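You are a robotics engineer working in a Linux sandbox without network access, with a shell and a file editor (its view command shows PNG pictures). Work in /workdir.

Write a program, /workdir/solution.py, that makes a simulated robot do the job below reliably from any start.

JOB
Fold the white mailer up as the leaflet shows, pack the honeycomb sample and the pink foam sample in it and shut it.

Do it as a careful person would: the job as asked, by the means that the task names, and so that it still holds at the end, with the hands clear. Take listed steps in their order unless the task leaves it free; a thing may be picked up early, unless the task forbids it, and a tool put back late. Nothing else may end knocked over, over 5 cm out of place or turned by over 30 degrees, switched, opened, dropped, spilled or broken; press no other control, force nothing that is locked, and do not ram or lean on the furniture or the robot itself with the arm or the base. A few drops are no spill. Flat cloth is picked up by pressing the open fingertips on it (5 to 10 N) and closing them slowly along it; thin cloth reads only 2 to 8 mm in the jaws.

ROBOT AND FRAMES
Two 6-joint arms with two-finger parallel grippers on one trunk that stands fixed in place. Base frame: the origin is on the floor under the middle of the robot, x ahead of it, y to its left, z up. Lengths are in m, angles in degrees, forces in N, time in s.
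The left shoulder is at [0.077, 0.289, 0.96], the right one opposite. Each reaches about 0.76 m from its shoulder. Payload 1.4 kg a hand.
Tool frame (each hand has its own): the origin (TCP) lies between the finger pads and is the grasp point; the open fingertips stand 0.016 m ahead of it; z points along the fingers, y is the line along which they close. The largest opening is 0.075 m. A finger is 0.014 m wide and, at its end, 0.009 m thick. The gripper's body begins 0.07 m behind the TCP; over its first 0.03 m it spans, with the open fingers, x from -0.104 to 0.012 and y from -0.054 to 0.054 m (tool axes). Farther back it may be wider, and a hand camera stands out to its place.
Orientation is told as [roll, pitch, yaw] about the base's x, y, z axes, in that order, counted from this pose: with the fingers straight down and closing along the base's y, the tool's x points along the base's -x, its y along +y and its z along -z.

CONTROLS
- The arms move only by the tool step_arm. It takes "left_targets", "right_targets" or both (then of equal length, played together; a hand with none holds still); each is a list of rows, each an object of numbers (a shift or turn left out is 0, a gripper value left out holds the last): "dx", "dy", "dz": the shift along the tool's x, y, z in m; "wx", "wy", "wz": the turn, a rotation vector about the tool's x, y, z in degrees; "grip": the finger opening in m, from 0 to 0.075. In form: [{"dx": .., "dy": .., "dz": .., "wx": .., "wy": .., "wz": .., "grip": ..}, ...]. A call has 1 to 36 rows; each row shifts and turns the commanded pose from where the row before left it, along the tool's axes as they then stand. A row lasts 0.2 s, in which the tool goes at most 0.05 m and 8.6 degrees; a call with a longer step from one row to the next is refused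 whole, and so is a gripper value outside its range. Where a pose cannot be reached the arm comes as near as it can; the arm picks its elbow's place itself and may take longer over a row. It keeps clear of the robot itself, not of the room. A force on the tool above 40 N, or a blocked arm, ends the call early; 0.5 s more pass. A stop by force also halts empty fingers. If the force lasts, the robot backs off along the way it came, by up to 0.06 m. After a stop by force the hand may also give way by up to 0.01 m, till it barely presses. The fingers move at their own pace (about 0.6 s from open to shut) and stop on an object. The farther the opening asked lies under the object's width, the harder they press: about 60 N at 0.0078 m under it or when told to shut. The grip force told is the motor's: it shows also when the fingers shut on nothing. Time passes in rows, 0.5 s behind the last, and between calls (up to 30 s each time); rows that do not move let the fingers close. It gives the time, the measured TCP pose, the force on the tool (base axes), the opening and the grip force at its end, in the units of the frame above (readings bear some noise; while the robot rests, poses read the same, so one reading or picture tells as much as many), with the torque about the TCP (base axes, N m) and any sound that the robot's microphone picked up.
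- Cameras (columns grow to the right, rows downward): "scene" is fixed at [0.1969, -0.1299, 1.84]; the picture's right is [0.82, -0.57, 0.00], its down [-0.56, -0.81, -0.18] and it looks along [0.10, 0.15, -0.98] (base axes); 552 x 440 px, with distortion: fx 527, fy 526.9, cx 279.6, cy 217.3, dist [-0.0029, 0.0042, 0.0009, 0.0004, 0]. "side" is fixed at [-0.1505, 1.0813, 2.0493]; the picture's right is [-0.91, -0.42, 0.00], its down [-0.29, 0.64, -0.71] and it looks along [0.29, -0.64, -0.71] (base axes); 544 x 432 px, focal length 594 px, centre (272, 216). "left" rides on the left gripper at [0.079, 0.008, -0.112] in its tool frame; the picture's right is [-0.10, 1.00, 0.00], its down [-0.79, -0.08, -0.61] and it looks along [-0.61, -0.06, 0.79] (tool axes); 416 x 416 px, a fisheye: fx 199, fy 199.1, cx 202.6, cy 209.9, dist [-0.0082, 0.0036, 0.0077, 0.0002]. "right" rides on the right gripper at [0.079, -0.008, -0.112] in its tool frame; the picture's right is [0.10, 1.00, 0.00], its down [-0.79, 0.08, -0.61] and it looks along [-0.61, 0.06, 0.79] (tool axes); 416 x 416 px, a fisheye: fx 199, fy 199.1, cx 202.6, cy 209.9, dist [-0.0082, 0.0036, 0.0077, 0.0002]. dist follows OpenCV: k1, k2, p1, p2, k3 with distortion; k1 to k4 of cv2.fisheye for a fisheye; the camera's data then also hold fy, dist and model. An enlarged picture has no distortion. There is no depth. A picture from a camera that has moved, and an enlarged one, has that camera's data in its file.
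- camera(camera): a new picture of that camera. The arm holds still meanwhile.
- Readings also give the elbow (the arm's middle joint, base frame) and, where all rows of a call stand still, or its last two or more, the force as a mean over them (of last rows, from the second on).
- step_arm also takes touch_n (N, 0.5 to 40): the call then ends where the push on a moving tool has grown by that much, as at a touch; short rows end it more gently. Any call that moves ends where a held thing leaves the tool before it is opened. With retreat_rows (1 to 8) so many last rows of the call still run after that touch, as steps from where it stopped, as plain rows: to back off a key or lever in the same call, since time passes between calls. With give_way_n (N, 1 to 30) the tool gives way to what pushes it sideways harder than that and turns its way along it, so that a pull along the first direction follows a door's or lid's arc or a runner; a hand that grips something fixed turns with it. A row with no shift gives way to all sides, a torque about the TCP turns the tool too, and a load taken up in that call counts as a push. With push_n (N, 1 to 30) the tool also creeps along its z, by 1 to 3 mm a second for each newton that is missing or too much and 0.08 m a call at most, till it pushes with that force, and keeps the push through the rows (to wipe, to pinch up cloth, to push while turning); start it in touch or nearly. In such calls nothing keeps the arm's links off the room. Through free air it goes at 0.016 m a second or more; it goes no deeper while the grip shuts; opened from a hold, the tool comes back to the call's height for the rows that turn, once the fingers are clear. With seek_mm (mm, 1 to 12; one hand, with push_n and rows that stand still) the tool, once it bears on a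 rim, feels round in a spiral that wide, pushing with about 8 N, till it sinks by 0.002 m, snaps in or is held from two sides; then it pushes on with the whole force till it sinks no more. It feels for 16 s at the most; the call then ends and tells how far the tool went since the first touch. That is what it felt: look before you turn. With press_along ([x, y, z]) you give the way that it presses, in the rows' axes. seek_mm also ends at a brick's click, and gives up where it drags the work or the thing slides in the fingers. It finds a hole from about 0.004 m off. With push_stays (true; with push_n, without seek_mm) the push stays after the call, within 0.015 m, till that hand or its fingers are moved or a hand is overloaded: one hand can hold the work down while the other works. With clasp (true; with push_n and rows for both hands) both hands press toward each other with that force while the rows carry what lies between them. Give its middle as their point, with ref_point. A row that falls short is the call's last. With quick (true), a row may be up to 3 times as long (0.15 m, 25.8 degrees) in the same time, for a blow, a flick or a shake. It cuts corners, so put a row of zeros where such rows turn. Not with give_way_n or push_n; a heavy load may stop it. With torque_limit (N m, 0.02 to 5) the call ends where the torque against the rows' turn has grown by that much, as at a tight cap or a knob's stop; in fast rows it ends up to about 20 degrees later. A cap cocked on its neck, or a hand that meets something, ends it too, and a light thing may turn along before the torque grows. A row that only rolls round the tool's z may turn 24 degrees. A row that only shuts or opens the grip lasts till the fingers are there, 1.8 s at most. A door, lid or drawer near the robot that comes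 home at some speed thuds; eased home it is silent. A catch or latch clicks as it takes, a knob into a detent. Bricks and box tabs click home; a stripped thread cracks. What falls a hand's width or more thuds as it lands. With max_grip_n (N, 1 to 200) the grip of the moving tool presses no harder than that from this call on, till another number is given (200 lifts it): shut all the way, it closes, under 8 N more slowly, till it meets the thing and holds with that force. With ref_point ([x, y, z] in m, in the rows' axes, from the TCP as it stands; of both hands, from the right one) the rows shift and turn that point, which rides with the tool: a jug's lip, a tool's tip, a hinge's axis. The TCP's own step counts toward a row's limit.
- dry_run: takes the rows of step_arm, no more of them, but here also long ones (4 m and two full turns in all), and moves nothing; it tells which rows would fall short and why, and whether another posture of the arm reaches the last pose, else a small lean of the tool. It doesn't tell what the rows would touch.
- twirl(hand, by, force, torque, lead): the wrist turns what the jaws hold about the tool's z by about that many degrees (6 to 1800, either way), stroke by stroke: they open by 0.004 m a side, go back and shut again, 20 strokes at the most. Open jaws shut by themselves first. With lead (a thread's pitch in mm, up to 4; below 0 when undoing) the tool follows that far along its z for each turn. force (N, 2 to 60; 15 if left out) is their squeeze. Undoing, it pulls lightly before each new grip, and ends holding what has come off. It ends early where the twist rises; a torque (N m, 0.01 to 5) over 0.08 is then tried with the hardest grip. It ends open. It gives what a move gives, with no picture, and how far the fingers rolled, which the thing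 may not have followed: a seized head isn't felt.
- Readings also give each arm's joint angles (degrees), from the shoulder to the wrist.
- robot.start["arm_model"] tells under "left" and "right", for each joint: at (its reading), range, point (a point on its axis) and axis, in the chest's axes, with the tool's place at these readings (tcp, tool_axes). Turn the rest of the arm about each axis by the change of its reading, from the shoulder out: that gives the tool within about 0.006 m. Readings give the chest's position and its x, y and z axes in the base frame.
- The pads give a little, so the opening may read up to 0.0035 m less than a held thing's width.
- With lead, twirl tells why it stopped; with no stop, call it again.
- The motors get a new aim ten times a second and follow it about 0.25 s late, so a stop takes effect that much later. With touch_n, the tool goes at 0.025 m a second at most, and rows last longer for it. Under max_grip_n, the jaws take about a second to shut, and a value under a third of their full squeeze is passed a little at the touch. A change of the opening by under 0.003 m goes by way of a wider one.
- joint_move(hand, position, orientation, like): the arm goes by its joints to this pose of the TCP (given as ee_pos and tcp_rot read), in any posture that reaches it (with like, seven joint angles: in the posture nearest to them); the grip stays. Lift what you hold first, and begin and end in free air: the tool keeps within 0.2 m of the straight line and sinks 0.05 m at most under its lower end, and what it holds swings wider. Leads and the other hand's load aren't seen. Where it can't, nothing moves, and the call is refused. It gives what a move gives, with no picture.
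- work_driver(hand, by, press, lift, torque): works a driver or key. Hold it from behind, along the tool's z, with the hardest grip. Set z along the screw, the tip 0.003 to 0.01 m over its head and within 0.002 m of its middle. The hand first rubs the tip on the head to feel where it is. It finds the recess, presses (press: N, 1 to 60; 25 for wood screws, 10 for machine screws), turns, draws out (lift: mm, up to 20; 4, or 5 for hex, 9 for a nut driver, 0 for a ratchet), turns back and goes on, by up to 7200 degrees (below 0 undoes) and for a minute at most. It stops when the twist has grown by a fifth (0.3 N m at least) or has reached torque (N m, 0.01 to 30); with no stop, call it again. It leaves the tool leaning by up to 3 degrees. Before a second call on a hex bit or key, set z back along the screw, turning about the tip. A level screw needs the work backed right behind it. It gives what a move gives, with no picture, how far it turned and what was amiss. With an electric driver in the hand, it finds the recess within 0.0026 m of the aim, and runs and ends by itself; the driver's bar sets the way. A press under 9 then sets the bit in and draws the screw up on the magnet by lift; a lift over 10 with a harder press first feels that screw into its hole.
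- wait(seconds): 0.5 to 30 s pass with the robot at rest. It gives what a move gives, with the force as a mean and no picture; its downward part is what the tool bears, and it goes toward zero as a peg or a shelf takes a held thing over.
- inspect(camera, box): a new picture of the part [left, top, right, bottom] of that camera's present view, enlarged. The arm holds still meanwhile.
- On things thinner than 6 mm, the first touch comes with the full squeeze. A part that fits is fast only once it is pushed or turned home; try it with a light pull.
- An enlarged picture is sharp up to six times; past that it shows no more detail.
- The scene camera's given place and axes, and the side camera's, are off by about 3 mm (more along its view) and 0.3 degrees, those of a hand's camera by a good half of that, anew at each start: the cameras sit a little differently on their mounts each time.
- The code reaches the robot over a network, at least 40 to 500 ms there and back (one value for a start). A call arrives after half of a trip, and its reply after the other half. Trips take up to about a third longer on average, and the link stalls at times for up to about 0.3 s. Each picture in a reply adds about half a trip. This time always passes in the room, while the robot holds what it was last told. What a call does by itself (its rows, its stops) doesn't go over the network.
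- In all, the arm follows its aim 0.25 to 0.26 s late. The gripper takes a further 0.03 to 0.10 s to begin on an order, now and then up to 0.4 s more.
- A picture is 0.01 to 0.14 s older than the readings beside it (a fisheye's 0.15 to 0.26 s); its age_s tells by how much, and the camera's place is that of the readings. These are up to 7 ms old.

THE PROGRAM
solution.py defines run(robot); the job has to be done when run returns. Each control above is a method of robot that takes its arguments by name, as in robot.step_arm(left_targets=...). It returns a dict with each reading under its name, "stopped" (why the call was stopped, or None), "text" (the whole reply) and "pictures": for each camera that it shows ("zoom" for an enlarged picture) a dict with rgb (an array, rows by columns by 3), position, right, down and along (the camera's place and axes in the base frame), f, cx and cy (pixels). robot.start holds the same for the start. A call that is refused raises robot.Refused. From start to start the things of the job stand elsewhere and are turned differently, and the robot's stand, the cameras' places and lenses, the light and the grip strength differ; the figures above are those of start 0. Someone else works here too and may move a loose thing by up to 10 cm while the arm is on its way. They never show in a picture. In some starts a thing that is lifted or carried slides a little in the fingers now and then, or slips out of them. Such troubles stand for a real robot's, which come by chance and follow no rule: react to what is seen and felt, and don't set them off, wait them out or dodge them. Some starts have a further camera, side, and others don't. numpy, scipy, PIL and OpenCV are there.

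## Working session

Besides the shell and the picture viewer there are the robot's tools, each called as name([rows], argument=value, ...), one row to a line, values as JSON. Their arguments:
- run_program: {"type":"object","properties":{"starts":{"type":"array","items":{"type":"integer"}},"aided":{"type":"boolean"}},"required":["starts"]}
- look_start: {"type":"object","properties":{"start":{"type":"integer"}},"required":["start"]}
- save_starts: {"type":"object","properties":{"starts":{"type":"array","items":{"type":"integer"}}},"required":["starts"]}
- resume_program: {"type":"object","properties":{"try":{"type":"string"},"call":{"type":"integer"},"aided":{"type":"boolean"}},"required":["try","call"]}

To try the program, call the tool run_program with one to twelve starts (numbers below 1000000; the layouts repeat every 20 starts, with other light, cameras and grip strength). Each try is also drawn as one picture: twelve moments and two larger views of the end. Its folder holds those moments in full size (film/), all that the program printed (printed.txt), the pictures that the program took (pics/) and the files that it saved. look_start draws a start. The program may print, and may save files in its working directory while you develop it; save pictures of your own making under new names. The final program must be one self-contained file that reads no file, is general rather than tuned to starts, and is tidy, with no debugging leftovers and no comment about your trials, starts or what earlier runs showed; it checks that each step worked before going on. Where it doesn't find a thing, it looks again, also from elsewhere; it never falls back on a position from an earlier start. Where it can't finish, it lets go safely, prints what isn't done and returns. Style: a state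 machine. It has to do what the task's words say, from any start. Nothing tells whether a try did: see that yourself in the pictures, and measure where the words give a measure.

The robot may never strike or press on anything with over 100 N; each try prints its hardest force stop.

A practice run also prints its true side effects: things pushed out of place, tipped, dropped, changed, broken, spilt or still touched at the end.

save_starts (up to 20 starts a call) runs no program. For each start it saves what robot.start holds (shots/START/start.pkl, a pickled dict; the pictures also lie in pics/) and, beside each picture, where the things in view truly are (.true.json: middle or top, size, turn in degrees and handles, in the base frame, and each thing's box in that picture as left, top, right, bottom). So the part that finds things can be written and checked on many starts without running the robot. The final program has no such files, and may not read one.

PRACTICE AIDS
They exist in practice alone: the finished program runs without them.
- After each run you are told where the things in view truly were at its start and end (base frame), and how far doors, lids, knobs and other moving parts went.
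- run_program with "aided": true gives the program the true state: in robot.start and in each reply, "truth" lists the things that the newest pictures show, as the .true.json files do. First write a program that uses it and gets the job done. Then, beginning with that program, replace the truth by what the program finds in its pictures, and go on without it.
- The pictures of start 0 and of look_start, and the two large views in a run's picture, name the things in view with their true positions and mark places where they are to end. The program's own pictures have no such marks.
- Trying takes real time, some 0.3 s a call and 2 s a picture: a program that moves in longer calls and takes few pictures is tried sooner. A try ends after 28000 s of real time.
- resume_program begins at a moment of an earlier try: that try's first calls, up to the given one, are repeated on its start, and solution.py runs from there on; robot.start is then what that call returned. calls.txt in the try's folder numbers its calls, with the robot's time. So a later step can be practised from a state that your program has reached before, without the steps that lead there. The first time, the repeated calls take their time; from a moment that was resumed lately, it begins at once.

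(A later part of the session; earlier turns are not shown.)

```bash
cd /workdir; ls; ls runs | tail -8; wc -l src/*; cat src/e_job.py
```

```text
build.py
cal.pkl
dd
dry.py
dry2.py
e.py
geo.py
k1.py
kin0.py
lg
lib4.py
mk.py
model.py
off.py
old
opt.py
pics
rect.py
rep.py
runs
sheet.py
shots
solution.py
src
start0
tab.py
tk1.py
tk2.py
top.py
tv1.py
tv2.py
v
vis0.py
060_start19
061_start17
061_start19
061_start8
062_start10
062_start19
062_start2
062_start5
  184 src/a_base.py
  206 src/b_see.py
  297 src/c_arm.py
   85 src/d_eyes.py
  629 src/e_job.py
  117 src/z_dev.py
 1518 total
# ---------------------------------------------------------------- the job

PLACE_FOR_SIDES = 0.38, 0.19, -85       # x, y and yaw at which both arms reach all that they need to
PLACE_FOR_PACKING = 0.38, 0.10, -85
PLACE_FOR_CLOSING = 0.40, 0.13, -85
CREASE_TIME = 12                        # s for which a fold is held so that it sets
LOOKOUTS = {'left': [(0.30, 0.42, 0.95), (0.30, 0.24, 0.98), (0.33, 0.10, 0.98)],
            'right': [(0.27, -0.17, 0.95), (0.33, -0.13, 0.99), (0.24, -0.23, 0.98)]}
SIGHTING_POSES = {                      # u, v, z, spin, to_u, to_v
    'left': [(-180, 60, 120, -40, -10, -10), (-50, 130, 50, -80, 20, 10), (-10, -10, 80, 60, 0, 30),
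             (-190, -10, 120, 90, 50, 0), (-170, 10, 80, 70, 40, 30), (-30, -50, 120, 40, -10, 30),
             (-20, 130, 120, -70, -10, 10), (-80, 150, 80, -80, 60, 30)],
    'right': [(220, -30, 120, -10, -10, -10), (180, 70, 50, -10, -60, 30), (150, 130, 50, 50, -30, 30),
              (100, -50, 120, 90, 10, 20), (180, -40, 120, 90, -60, 10), (80, 10, 60, 30, 10, 30),
              (60, -20, 80, -50, -20, 30), (170, 30, 50, -60, -40, -10)]}
STACK = {'honeycomb': 2.8, 'foam': 20.8}    # height of each sample's underside in the mailer
CLOSING = [(0, 61, 0, 0.02), (3, 75, 0.06, 0.06), (7, 90, 0.14, 0.1), (12, 100, 0.28, 0.13), (19, 103, 0.32, 0.15),
           (26, 103, 0.2, 0.15), (33, 103, 0.14, 0.16), (41, 110, 0.12, 0.17), (48, 116, 0.12, 0.18),
           (54, 116, 0.13, 0.18), (60, 113, 0.15, 0.17), (66, 108, 0.2, 0.15)]  # lid, tuck, and their moments


def near(pose, place, mm, degrees):
    return norm(pose[:2] - place[:2]) < mm / 1000 and abs(pose[2] - place[2]) < degrees


def sample_rim(pose, margin=0):
    half_u, half_v = SAMPLE_HALF + margin
    return Frame(pose).point(rim_of(oblong(-half_u, half_u, -half_v, half_v), 12)[0])


def blank_covers(place, points, margin):
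    spots = Frame(place).local(points)[:, :2]
    return any(((spots > np.min(panel.outline, 0) - margin) & (spots < np.max(panel.outline, 0) + margin)).all(1).any()
               for panel in PANELS.values())


class Hands:
    """The moves that the states share."""

    def __init__(self, robot):
        self.rig = Rig(robot)
        self.arms, self.move = self.rig.arms, self.rig.move
        self.eyes = Eyes(self.rig)
        self.box = Mailer((0.35, 0.18, -81))
        self.folds = self.box.folds
        self.table_end = -0.25

    def look(self, **expected):
        """Measures the mailer anew; the folds that were worked on are given with the angles expected."""
        self.folds.update(expected)
        self.rig.wait(0.5)
        self.eyes.measure(self.box, list(expected))

    def home(self, *hands):
        self.rig.move_both({hand: [self.box.way((SIDE[hand] * 230, -10, 130), lean(0, -SIDE[hand] * 25, 5), 0)]
                            for hand in hands}, **BRISK)

    def press(self, hand, spot, force):
        self.move(hand, spot.raised(55), spot.raised(6), **BRISK)
        self.move(hand, spot.pressing(3), spot.pushing(self.box.R @ force), step=8)

    def unpress(self, hand, spot):
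        self.move(hand, spot.pressing(3), spot.raised(2), spot.raised(30), **BRISK)

    def drag(self, place):
        """Slides the blank with a fingertip on each side flap."""
        def finger(hand, pose):
            tip = Frame(pose).point((SIDE[hand] * 135, interp(self.box.pose[0], [0.25, 0.45], [40, -15]), 4))
            direction, distance = self.arms[hand].bearing(tip)
            return way(tip, turn(z=direction) @ turn(y=-interp(distance, [0.3, 0.58], [0, 35])) @ FINGERS_DOWN, 0)
        way_left = place - self.box.pose
        count = int(max(norm(way_left[:2]) / 0.008, abs(way_left[2]) / 3)) + 1
        stations = [{hand: finger(hand, self.box.pose + way_left * k / count) for hand in HANDS} for k in range(count + 2)]
        self.rig.move_both({hand: [w.raised(66), w.raised(11)] for hand, w in stations[0].items()}, **BRISK)
        self.rig.move_both({hand: [w.raised(2), w.pressing(9)] for hand, w in stations[0].items()}, step=8)
        self.rig.move_both({hand: [a[hand].pushing(4.5 * unit(b[hand].p - a[hand].p) - 9 * UP)
                                   for a, b in zip(stations, stations[1:])] for hand in HANDS})
        ends = {hand: way(self.arms[hand].tip()[0], w.R) for hand, w in stations[count].items()}
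        self.rig.move_both({hand: [w.pressing(7), w.raised(4), w.raised(50)] for hand, w in ends.items()})
        self.box.place(place)
        self.home(*HANDS)
        self.look()

    def meet_edge(self, hand, spot, along, force):
        """Sets the shut fingers down at a spot beside a cut edge and slides them against it."""
        arm, start = self.arms[hand], spot.moved(-0.005 * along)
        down = 4 * UP * (spot.p[2] < TABLE + 0.001)
        self.move(hand, start.raised(50), start.raised(16), **BRISK)
        self.move(hand, start.raised(5), step=3)
        self.rig.settle(hand, 1)
        self.move(hand, start.raised(-1), start.raised(-1).pushing(-down), step=4)
        for _ in range(5):
            before = arm.tip()[0]
            self.move(hand, way(before + 0.002 * along, spot.R).pushing(force * along - 0.875 * down), step=2)
            if (arm.tip()[0] - before) @ along < 0.001:
                if (spot.p - arm.tip()[0]) @ along < 0.001:
                    break
                force += 1.5
        return arm.tip()[0]

    def lift_by_edge(self, hand, panel, point, hinge, folds_at, axes_at, angles, forces):
        """Swings a flat panel up by friction: the fingers press its cut edge toward the hinge and go along the arc.
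        The forces are for meeting the edge, for holding on to it and for lifting."""
        box, (meet, hold, lift) = self.box, forces

        def edge(angle):
            return on(panel, folds_at(angle), *point, -0.5)

        def at(angle, share=1):
            force = hold * unit(hinge - edge(angle)) + inward(panel, folds_at(angle)) * interp(angle, [0, 14], [0, lift])
            return box.way(edge(angle) + offset, axes_at(angle), 0, force * share)
        first, last = angles
        along = unit((hinge - edge(first)) * [1, 1, 0])
        spot = edge(first) - 7 * along - UP * min(edge(first)[2], 10)
        offset = box.local(self.meet_edge(hand, box.way(spot, axes_at(first), 0), box.R @ along, meet)) - edge(first)
        self.move(hand, *(at(a) for a in np.r_[first:first + 18:3, first + 18:last:5, last]))
        self.move(hand, *(at(a, interp(a, [45, 80], [0, 0.8])) for a in range(last - 10, 34, -10)))
        return at(40, 0)

    def front_grip(self, hand, angle=90, grip=0):
        u, R = (55, lean(90, -30, 0)) if hand == 'right' else (-50, lean(-90, 28, 0))
        return self.box.way(on('front', {'front': angle}, u, -82), turn(x=90 - angle) @ R, grip)

    def hold_front(self, hand, place=None, angle=90, gap=45):
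        """Pinches the front wall, carries the mailer to a place and holds it down."""
        around = self.front_grip(hand, min(self.folds['front'], 90), gap)
        self.move(hand, around.backed(70), **BRISK)
        self.rig.settle(hand, 3)
        self.move(hand, around, step=12)
        self.move(hand, around.opened(12), self.front_grip(hand, angle), step=2, rest=3)
        if not 0.5 < self.arms[hand].opening < 6:
            raise Trouble('the front wall is not in the jaws')
        if place is not None:
            self.box.place(place)
            self.move(hand, self.front_grip(hand, angle).pressing(1), step=10, swing=3)
            self.rig.settle(hand)
        self.move(hand, self.front_grip(hand, angle).pressing(9))
        self.folds['front'] = angle
        self.home(OTHER[hand])
        self.look()

    def let_go(self, hand, gap, back):
        """Eases off, opens the jaws and draws them back from what they held."""
        arm = self.arms[hand]
        held = way(*arm.tip(arm.wanted))
        self.move(hand, held, held.opened(gap), rest=3)
        self.move(hand, held.backed(back))
        self.home(hand)

    def bring_to(self, place, mm=25, degrees=6):
        if not near(self.box.pose, place, mm, degrees):
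            hand = 'left' if self.box.pose[1] > 0.1 else 'right'
            self.hold_front(hand, place, gap=32)
            self.let_go(hand, 30, 70)
            self.look()

    def riding(self, hand):
        """A function that moves the mailer's model along with the hand that holds it."""
        (p0, R0), pose = self.arms[hand].tip(), self.box.pose

        def ride():
            p, R = self.arms[hand].tip()
            spin = np.degrees(rotvec(R @ R0.T)[2])
            self.box.place([*(p[:2] + turn(z=spin)[:2, :2] @ (pose[:2] - p0[:2])), pose[2] + spin])
        return ride

    def roll_inner_wall(self, hand):
        """Stands the side flap up and, with the jaws astride it, rolls its inner wall over the ears."""
        s, box = SIDE[hand], self.box
        mirror = np.array([-s, 1, 1])

        def axes(slant):
            return turn(y=s * slant) @ lean(0, 0, 28)

        def at(roll):
            slant, top = interp(roll, [0, 60, 120], [40, 30, 0]), min(90, roll * 0.85)
            back = np.array([-cosd(roll), 0, sind(roll)])
            touch = (np.array([-98.4 + 6.8 * sind(top), -10, 60.2 + 6.8 * cosd(top)])
                     + 20 * np.array([sind(roll), 0, cosd(roll)]) + back * interp(roll, [0, 50], [6, 1.4]))
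            force = -unit(back + UP * interp(roll, [0, 60, 120], [0, 0.3, 1])) * interp(roll, [0, 20, 100], [2, 4, 4.5])
            return box.way((touch - 21 * np.array([cosd(slant), 0, sind(slant)])) * mirror, axes(slant), 42, force * mirror)
        self.move(hand, *(box.way((s * u, -10, z), axes(slant), 0) for u, z, slant in (
            (235, 45, 35), (195, 50, 35), (160, 70, 40), (130, 88, 45), (114, 92, 45))))
        self.move(hand, *(at(roll) for roll in range(0, 121, 10)), step=5)
        self.rig.wait(8)

    def side_grip(self, hand, z, grip=None, push=0, u=95):
        return self.box.way((SIDE[hand] * u, -12 + interp(z, [20, 48], [0, 2]), z), lean(0, 0, 28), grip,
                            (0, 0.3 * push, -push))

    def latch(self, hand):
        """Squeezes the rolled wall and strokes it down till its tab clicks into the slot."""
        clicks = self.rig.clicks
        self.move(hand, self.side_grip(hand, 40, 34, 2, 91), self.side_grip(hand, 24, 34, 2, 91), step=4)
        for squeeze in (8.3, 9.2, 7.3):
            self.move(hand, self.side_grip(hand, 24))
            self.move(hand, self.side_grip(hand, 24, squeeze), rest=5)
            for z, push in ((22, 5), (20, 9), (18, 12), (15, 14)):
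                if self.rig.clicks == clicks:
                    self.move(hand, self.side_grip(hand, z, None, push), step=2)
            self.move(hand, self.side_grip(hand, 19, None, 3))
            self.move(hand, self.side_grip(hand, 20, 22), rest=3)
            if self.rig.clicks > clicks:
                break
        self.move(hand, self.side_grip(hand, 24))
        return self.rig.clicks > clicks

    def find_sample(self, name):
        """Looks for a sample on the table, from one place after another."""
        for lookout in LOOKOUTS['right']:
            self.move('right', way(lookout, FINGERS_DOWN, 75), rest=5, **BRISK)
            self.views = [self.eyes.hand('right'), self.eyes.overhead()]
            pose, score = max((search(sample_probes([view], name, 0), (0.42, 0, 0), (0.27, 0.47, 89), (0.015, 0.015, 15))
                               for view in self.views), key=lambda found: found[1])
            if score > 0.42 and self.table_seen(sample_rim(pose, 20)).mean() > 0.35:
                return pose
        raise Trouble(f'the {name} sample is not to be seen')

    def table_seen(self, points):
        return np.max([view.read(view.maps['table'], view.project(points)) for view in self.views], 0) > 0.5

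    @staticmethod
    def sample_grip(pose, floor, grasp):
        """In the mailer, the hand leans a little away from the lid."""
        spin, slant = grasp
        away = 6 if floor else 0
        return Frame(pose + [0, 0, spin]).way((0, 0, floor + 5 + away / 3), turn(x=away) @ lean(90, -slant, 0))

    def choose_grasp(self, pose, goal, floor):
        """A spin and slant with which the right hand can take a sample up and set it down, keeping over the table."""
        for slant in (30, 20, 40, 10):
            for spin in (0, 180):
                ends = self.sample_grip(pose, 0, (spin, slant)), self.sample_grip(goal, floor, (0, slant))
                bulk = np.vstack([end.p + HAND_TIPS @ end.R.T for end in ends])
                if (((bulk[:, 0] < 0.3) | (bulk[:, 1] > self.table_end + 0.02)).all()
                        and self.arms['right'].reaches([ends[0].raised(80), ends[0], ends[1].raised(70), ends[1]])):
                    return spin, slant
        return None

    def carry(self, name, pose, goal, floor):
        """Takes a sample to a goal, unless it turns out to have been moved or slips out of the jaws."""
        arm, grasp = self.arms['right'], self.choose_grasp(pose, goal, floor)
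        self.move('right', self.sample_grip(pose, 0, grasp).opened(75).raised(110), **BRISK)
        self.move('right', self.sample_grip(pose, 0, grasp).raised(45), rest=5)
        seen, score = search(sample_probes([self.eyes.hand('right')], name, 0), pose, (0.03, 0.03, 20), (0.006, 0.006, 6))
        if score < 0.35 or not near(seen, pose, 20, 15):
            return
        take, put = self.sample_grip(seen, 0, grasp), self.sample_grip(goal, floor, (0, grasp[1]))
        above = self.sample_grip(np.r_[Frame(goal).point((0, -14, 0))[:2], goal[2]], 75, (0, grasp[1])) if floor else put.raised(35)
        beside = Frame(goal).point((180, -40, 0)) if floor else (take.p + put.p) / 2
        between = self.sample_grip(np.r_[beside[:2], arm.bearing(beside)[0] - 180], 0, (0, grasp[1])).raised(85 if floor else 35)
        self.move('right', take.raised(25))
        self.rig.settle('right')
        self.move('right', take, step=6)
        self.rig.settle('right')
        self.rig.grip('right', 0, 15)
        for target in (take.raised(35), between, above, put):
            if 46 < arm.opening < 60:
                self.move('right', target, step=6 if target is put else 15)
                self.rig.settle('right', 2)
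        self.rig.grip('right', 63)
        held = way(*arm.tip(arm.wanted))
        self.move('right', above if norm(held.p - put.p) < 0.001 else held.raised(35), step=10, rest=5)

    def set_aside(self, name, pose, unfit):
        """Moves a sample to the nearest free part of the table from which it can be packed."""
< truncated lines 317-416 >
...    self.move('left', box.way((-125, 92, 170), lean()), box.way((-200, 70, 170), lean(0, 15, 0)))
        self.home('left')
        self.look(base=back, back=back)
        return 'tip_blank'

    def fold_front(self):
        """Pinches the front wall, stands the base on the table again and folds the wall far over."""
        box, tilt, angle = self.box, self.folds['base'], self.folds['base'] + self.folds['front']
        if self.folds['front'] > 72:
            return 'fold_back'
        if angle < 30:
            return 'tip_blank'

        def at(tilt, angle, grip=0, push=0, moment=0):
            crease = on('base', {'base': tilt}, 40, -51.5)
            tip = on('front', {'base': tilt, 'front': angle - tilt}, 40, -85.5)
            return box.way(tip, turn(x=90 - max(angle, 65)) @ lean(-90, 20), grip, -push * UP,
                           np.cross(crease - tip, -push * UP) / 1000 - [moment, 0, 0])
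        around, pinched, low = at(tilt, angle, 60), max(angle, 65), max(tilt - 6, 0)
        around = around.moved(box.R @ turn(x=90 - pinched) @ [0, -0.005, 0])
        self.move('left', box.way((-170, -40, 190), lean(-30, 20, 10)), around.backed(75), **BRISK)
        self.move('left', around, step=10)
        self.move('left', at(max(tilt - 2, 0), (angle + pinched) / 2, 20), at(low, pinched, push=2), step=4, rest=3)
        if not 0.5 < self.arms['left'].opening < 6:
            raise Trouble('the front wall is not in the jaws')
        for share, step in ((0.25, 10), (0.5, 10), (0.75, 3), (1, 3)):
            self.move('left', at(low * (1 - share), pinched + (90 - pinched) * share, push=3, moment=0.25), step=step)
        self.move('left', *(at(0, a, push=4, moment=0.25) for a in range(95, 141, 5)))
        self.rig.wait(CREASE_TIME)
        self.move('left', *(at(0, a, push=2) for a in range(140, 84, -5)))
        self.let_go('left', 30, 60)
        self.look(base=0, front=83, back=self.folds['back'])
        return 'fold_front'

    def fold_back(self):
        """Pushes the lid from behind till the back wall is folded far over."""
        box, first = self.box, self.folds['back']
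        if first > 70:
            return 'fold_ears left'
        hold = box.way((146, 5, 6), lean(0, -35, 0), 0)
        self.press('right', hold, (0, 0, -14))
        self.look()

        def at(angle, gap=0):
            folds = {'back': angle, 'lid': interp(angle, [first, 95], [0, 12]), 'tuck': interp(angle, [first, 95], [0, 4])}
            touch = on('tuck', folds, 45, interp(angle, [70, 105], [264.5, 245]), -HALF_CARD)
            beside = 0, interp(angle, [30, 70, 100, 140], [3, 7, 7, 3]) + gap, interp(angle, [70, 90, 110, 140], [-16, -6, 0, 1])
            return box.way(touch + beside, lean(0, 0, interp(angle, [50, 90], [20, 0])), 0,
                           inward('tuck', folds) * interp(angle, [first, 95], [0, 1.6]))
        self.move('left', box.way((-170, 100, 230), lean(0, 10, 10)), box.way((-20, 170, 240), lean(0, 0, 15)),
                  at(first, 15).raised(45), at(first, 15), **BRISK)
        self.move('left', *(at(a) for a in np.r_[first:136:5, 138]))
        self.rig.wait(CREASE_TIME)
        self.move('left', *(at(a, (130 - a) / 3).pushing((0, 0, 0)) for a in range(130, 69, -10)))
        self.move('left', box.way((20, 135, 215), lean(0, 0, 20)), box.way((-190, 125, 190), lean(0, 10, 15)), **BRISK)
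        self.unpress('right', hold)
        self.home(*HANDS)
        self.look(back=81)
        return 'fold_back'

    def fold_ears(self, hand):
        """Folds this side's ears in with a fingertip, while the other hand holds the front wall."""
        box, s = self.box, SIDE[hand]
        walls = [wall for wall in ('back', 'front') if self.folds[f'{hand}_{wall}_ear'] < 58]
        if not walls:
            return 'fold_ears right' if hand == 'left' else 'fold_side left'
        self.hold_front(OTHER[hand], None if near(box.pose, PLACE_FOR_SIDES, 15, 4) else PLACE_FOR_SIDES)
        for wall in walls:
            ear, end, R = f'{hand}_{wall}_ear', 1 if wall == 'back' else -1, lean(-s * 60, -s * 30, 20)

            def at(angle, gap=0):
                folds = {ear: angle, 'front': 90,
                         'back': interp(angle, [0, 15, 60, 100, 140], [self.folds['back'], 92, 90, 84, 80])}
                way_in = inward(ear, folds)
                tip = (on(ear, folds, s * 129, end * 65.5) - way_in * (9 + gap)) * [1, 1, 0] + 14 * UP
                axes = R if wall == 'back' else lean(-s * 60, -s * 30, interp(angle, [60, 130], [20, 3]))
                return box.way(tip, axes, 0, way_in * [1, 1, 0] * interp(angle, [0, 12], [0, 1.8]) * (gap == 0))
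            first = max(self.folds[ear], 0)
            self.move(hand, box.way((s * 190, end * 72, 50), R, 0), box.way((s * 160, end * 72, 16), R), at(first, 10), **BRISK)
            self.move(hand, *(at(a) for a in np.r_[first:135:10, 140]), step=10)
            self.rig.wait(CREASE_TIME)
            self.move(hand, *(at(a, (140 - a) / 10) for a in range(130, 69, -10)), box.way((s * 150, end * 25, 30), R))
        self.home(hand)
        self.let_go(OTHER[hand], 40, 70)
        self.look(**{f'{hand}_{wall}_ear': 82 for wall in walls}, front=85, back=self.folds['back'])
        return f'fold_ears {hand}'

    def fold_side(self, hand):
        """Lifts a side flap, rolls it over the ears and latches it, while the other hand holds the mailer."""
        box, s, holder = self.box, SIDE[hand], OTHER[hand]
        outer, top, inner = (f'{hand}_{part}' for part in ('outer', 'top', 'inner'))
        if self.folds[top] + self.folds[inner] > 170:
            return 'fold_side right' if hand == 'left' else 'pack honeycomb'
        self.bring_to(PLACE_FOR_SIDES)
        if holder == 'right':
            def lid_grip(angle, grip=0):
                return box.way(on('lid', {'back': angle}, 70, 155), turn(x=angle - 90) @ lean(90, -58, 0), grip)
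            around = lid_grip(self.folds['back'] + self.folds['lid'] / 2, 55)
            self.move(holder, around.backed(110), **BRISK)
            self.move(holder, around, step=15)
            self.move(holder, around.opened(10), around.opened(0), rest=3)
            self.move(holder, around.opened(0).pressing(3), lid_grip(90).pressing(4), step=5)
            self.move(holder, lid_grip(90).pressing(9))
            self.look(back=88)
        else:
            self.move(holder, self.side_grip(holder, 30, 40).backed(70), **BRISK)
            self.move(holder, self.side_grip(holder, 30, 40), step=12)
            self.move(holder, self.side_grip(holder, 30, 0), rest=4)
            self.move(holder, self.side_grip(holder, 30).pressing(8))
            self.look()
        for _ in range(3):
            if on(inner, self.folds, s * 222, 0)[2] > 58:
                break
            bent, first = dict(self.folds), max(self.folds[outer], 0)
            end = self.lift_by_edge(
                hand, inner, (s * 222, -22), np.array([s * 98.4, -22, 0]),
                lambda a: {outer: a} | {name: bent[name] + interp(a - first, [0, 14], [0, 6]) for name in (top, inner)},
                lambda a: lean(0, 0, interp(a, [10, 70], [0, 22])), (first, 85), (4, 3, 1.3))
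            self.move(hand, end._replace(R=box.R @ lean(0, 0, 22)).moved(box.R @ [s * 0.03, 0, 0]))
            self.look(**{outer: 40, top: 3, inner: 0})
        else:
            raise Trouble('the side flap does not stay up')
        self.roll_inner_wall(hand)
        self.latch(hand)
        self.let_go(hand, 40, 70)
        self.let_go(holder, *((50, 110) if holder == 'right' else (40, 70)))
        self.look(**{outer: 90, top: 90, inner: 90}, back=87)
        return f'fold_side {hand}'

    def pack(self, name):
        """Lays a sample into the mailer."""
        self.bring_to(PLACE_FOR_PACKING, 12, 4)
        goal = np.array([*self.box.point((0, 5, 0))[:2], self.box.pose[2]])
        pose = self.find_sample(name)
        if not self.choose_grasp(pose, goal, STACK[name]):
            self.set_aside(name, pose, lambda pose: False)
            return f'pack {name}'
        self.carry(name, pose, goal, STACK[name])
        _, score = search(sample_probes([self.eyes.hand('right')], name, STACK[name]), goal, (0.024, 0.04, 24), (0.006, 0.006, 6))
        if near(self.arms['right'].tip()[0] * [1, 1, 0], goal * [1, 1, 0], 100, 1):
            self.move('right', self.box.way((170, -40, 110), lean(70, -30, 5)), **BRISK)
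        self.home('right')
        self.look()
        return f'pack {name}' if score < 0.35 else 'pack foam' if name == 'honeycomb' else 'fold_tuck'

    def fold_tuck(self):
        """Twists the tuck over with the open jaws astride it."""
        box = self.box
        if self.folds['tuck'] > 50:
            return 'fold_wing right'
        self.hold_front('left', PLACE_FOR_CLOSING, 85, 32)
        first, back = max(self.folds['tuck'], 0), self.folds['back']

        def at(angle, grip=None, moment=0):
            R = turn(x=back - 90 + angle) @ lean(90, -interp(angle, [0, 60], [72, 86]), 0) @ turn(z=139)
            tip = on('tuck', {'back': back, 'tuck': angle}, 64, 209.9 + interp(angle, [0, 110], [29, 32]))
            return box.way(tip + 2.5 * R[:, 0], R, grip, (0, 10 * moment, 0), (moment, 0, 0))
        self.move('right', at(first, 48).backed(80), at(first).backed(50), **BRISK)
        self.rig.settle('right', 3)
        self.move('right', at(first), step=15)
        self.move('right', at(first, 22), rest=3)
        self.move('right', *(at(a, moment=interp(a, [0, 15, 40, 110], [0, 0.22, 0.14, 0.2])) for a in np.r_[first + 5:116:5]),
                  swing=4)
        self.rig.wait(CREASE_TIME)
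        self.move('right', *(at(a) for a in range(115, 66, -6)))
        self.let_go('right', 40, 60)
        self.let_go('left', 30, 70)
        self.look(tuck=60)
        return 'fold_tuck'

    def fold_wing(self, hand):
        """Sweeps a wing round with one finger and clamps it flat against the lid, so that it stays upright."""
        box, s, wing = self.box, SIDE[hand], f'{hand}_wing'
        if self.folds[wing] > 86:
            return 'fold_wing left' if hand == 'right' else 'shut_lid'
        self.hold_front(OTHER[hand], None if near(box.pose, PLACE_FOR_CLOSING, 15, 4) else PLACE_FOR_CLOSING, 90, 32)
        ride, upright = self.riding(OTHER[hand]), turn(x=self.folds['back'] - 90)

        def at(out, ahead, grip, force=(0, 0), spin=0):
            ride()
            R = upright @ turn(z=-s * spin) @ lean(90, 55 if hand == 'left' else -78, 0)
            tip = on('lid', self.folds, s * (87.2 + out), 163, ahead) + R[:, 1] * np.sign(R[1, 1]) * (grip / 2 + 4.5)
            return box.way(tip, R, grip, upright @ [s * force[0], -force[1], 0])
        sweep = {0: (35, -10, 64, (0, 0.5), 4), 14: (35, 2, 64, (0, 2), 4), 30: (35, 13, 64, (0, 2.5), 4),
                 48: (32, 23, 64, (-0.5, 2.2), 4), 65: (24, 31, 64, (-1, 1.2), 3), 85: (12, 35, 64, (-1.5, 0.5), 2),
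                 100: (0, 35, 64, (-2, 0)), 115: (-12, 32, 64, (-2, -0.7)), 125: (-18, 28, 42, (-2, -0.5)),
                 145: (-28, 24, 36, (-1.5, 0))}
        self.move(hand, at(85, 0, 64), at(85, -35, 64, spin=4), at(35, -35, 64, spin=4), **BRISK)
        self.rig.settle(hand)
        self.rig.follow(hand, lambda angle: at(*sweep[angle]), sweep, 6, 4)
        self.move(hand, at(-28, 13, 14, (-1, 0)), step=3)
        self.rig.wait(CREASE_TIME)
        self.move(hand, *(at(out, 28, 32) for out in (-26, -6, 14, 40)), step=4)
        self.move(hand, at(70, 28, 32), **BRISK)
        self.home(hand)
        self.let_go(OTHER[hand], 30, 70)
        self.look(**{wing: 93}, tuck=self.folds['tuck'])
        return f'fold_wing {hand}'

    def shut_lid(self):
        """With a finger behind the mailer as a stop, steers the tuck in behind the front wall and presses the lid home."""
        box = self.box
        if self.folds['lid'] > 84:
            return None
        self.bring_to(PLACE_FOR_CLOSING)

        def stop(z, gap=0):
            return box.way((50, 63 + gap, z + 5), lean(0, -50, -3), 0)

        def steer(station, gap=0):
            lid, tuck, *moments = station
            folds = {'back': interp(lid, [0, 12], [85, 91]), 'lid': lid, 'tuck': tuck}
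            touch, slant = on('tuck', folds, 45, 238.9, -HALF_CARD), interp(lid, [0, 25, 50], [12, 14, 28])
            levers = [(on('tuck', folds | {name: folds[name] + 1}, 45, 238.9, -HALF_CARD) - touch)[1:] / np.radians(1000)
                      for name in ('lid', 'tuck')]
            tip = touch - gap * inward('tuck', folds) + turn(x=slant)[:, 1] * interp(lid, [0, 15], [24, 20])
            return box.way(tip, lean(-90, 8, slant), 40, np.r_[0, np.linalg.solve(levers, moments)])

        def press(lid, grip, push=0):
            tip = on('lid', {'back': 91, 'lid': lid}, 45, 180, -HALF_CARD) - turn(x=18)[:, 1] * grip / 2
            return box.way(tip, lean(-90, 8, 18), grip).pressing(push)
        behind = box.way((160, 85, 70), lean(0, -45, 5), 0)
        self.move('right', behind, stop(20, 14), stop(8, 14), **BRISK)
        self.rig.settle('right')
        self.move('right', stop(5), step=5)
        self.rig.settle('right')
        self.move('right', stop(0).pressing(3), stop(0).pressing(10), step=4)
        self.look()
        self.move('left', box.way((-170, 0, 215), lean(-60, 20, 15)), steer(CLOSING[0], 35), steer(CLOSING[0], 10), **BRISK)
        self.rig.settle('left')
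        self.rig.follow('left', steer, CLOSING, 8, 6)
        for station in ((71, 40, 3), (75, 60, 3), (82, 60, 4), (88, 60, 5), (91, 60, 8), (92, 60, 12)):
            self.move('left', press(*station), step=4)
        self.move('left', press(92, 44, 12), press(92, 32, 12), rest=4)
        self.rig.wait(CREASE_TIME)
        self.move('left', press(92, 50, 12), rest=3)
        self.move('left', press(90, 50).raised(2), press(90, 50).raised(60), step=5)
        self.move('right', stop(0).pressing(3), stop(4, 5), stop(20, 14), behind)
        self.home(*HANDS)
        self.look(lid=90, tuck=90, back=90, front=88)
        return 'shut_lid'

    def back_off(self):
        """Lets go of whatever is held and takes both hands clear."""
        self.rig.restart()
        for hand, arm in self.arms.items():
            self.rig.grip(hand, min(arm.opening + 25, 75) if arm.opening > 1 else 0)
        for hand, arm in self.arms.items():
            self.move(hand, way(*arm.tip()).raised(3).backed(70), step=10)
        self.home(*HANDS)


def run(robot):
    job, state, visits = Job(robot), 'survey', Counter()
    while state and visits[state] < 5:
        visits[state] += 1
        name, *arguments = state.split()
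        try:
            state = getattr(job, name)(*arguments)
        except Trouble as trouble:
            print(f'{state}: {trouble}')
            job.back_off()
            job.look()
    print(f'Not done: {state} and what follows.' if state else 'The mailer is folded, packed and shut.')
```

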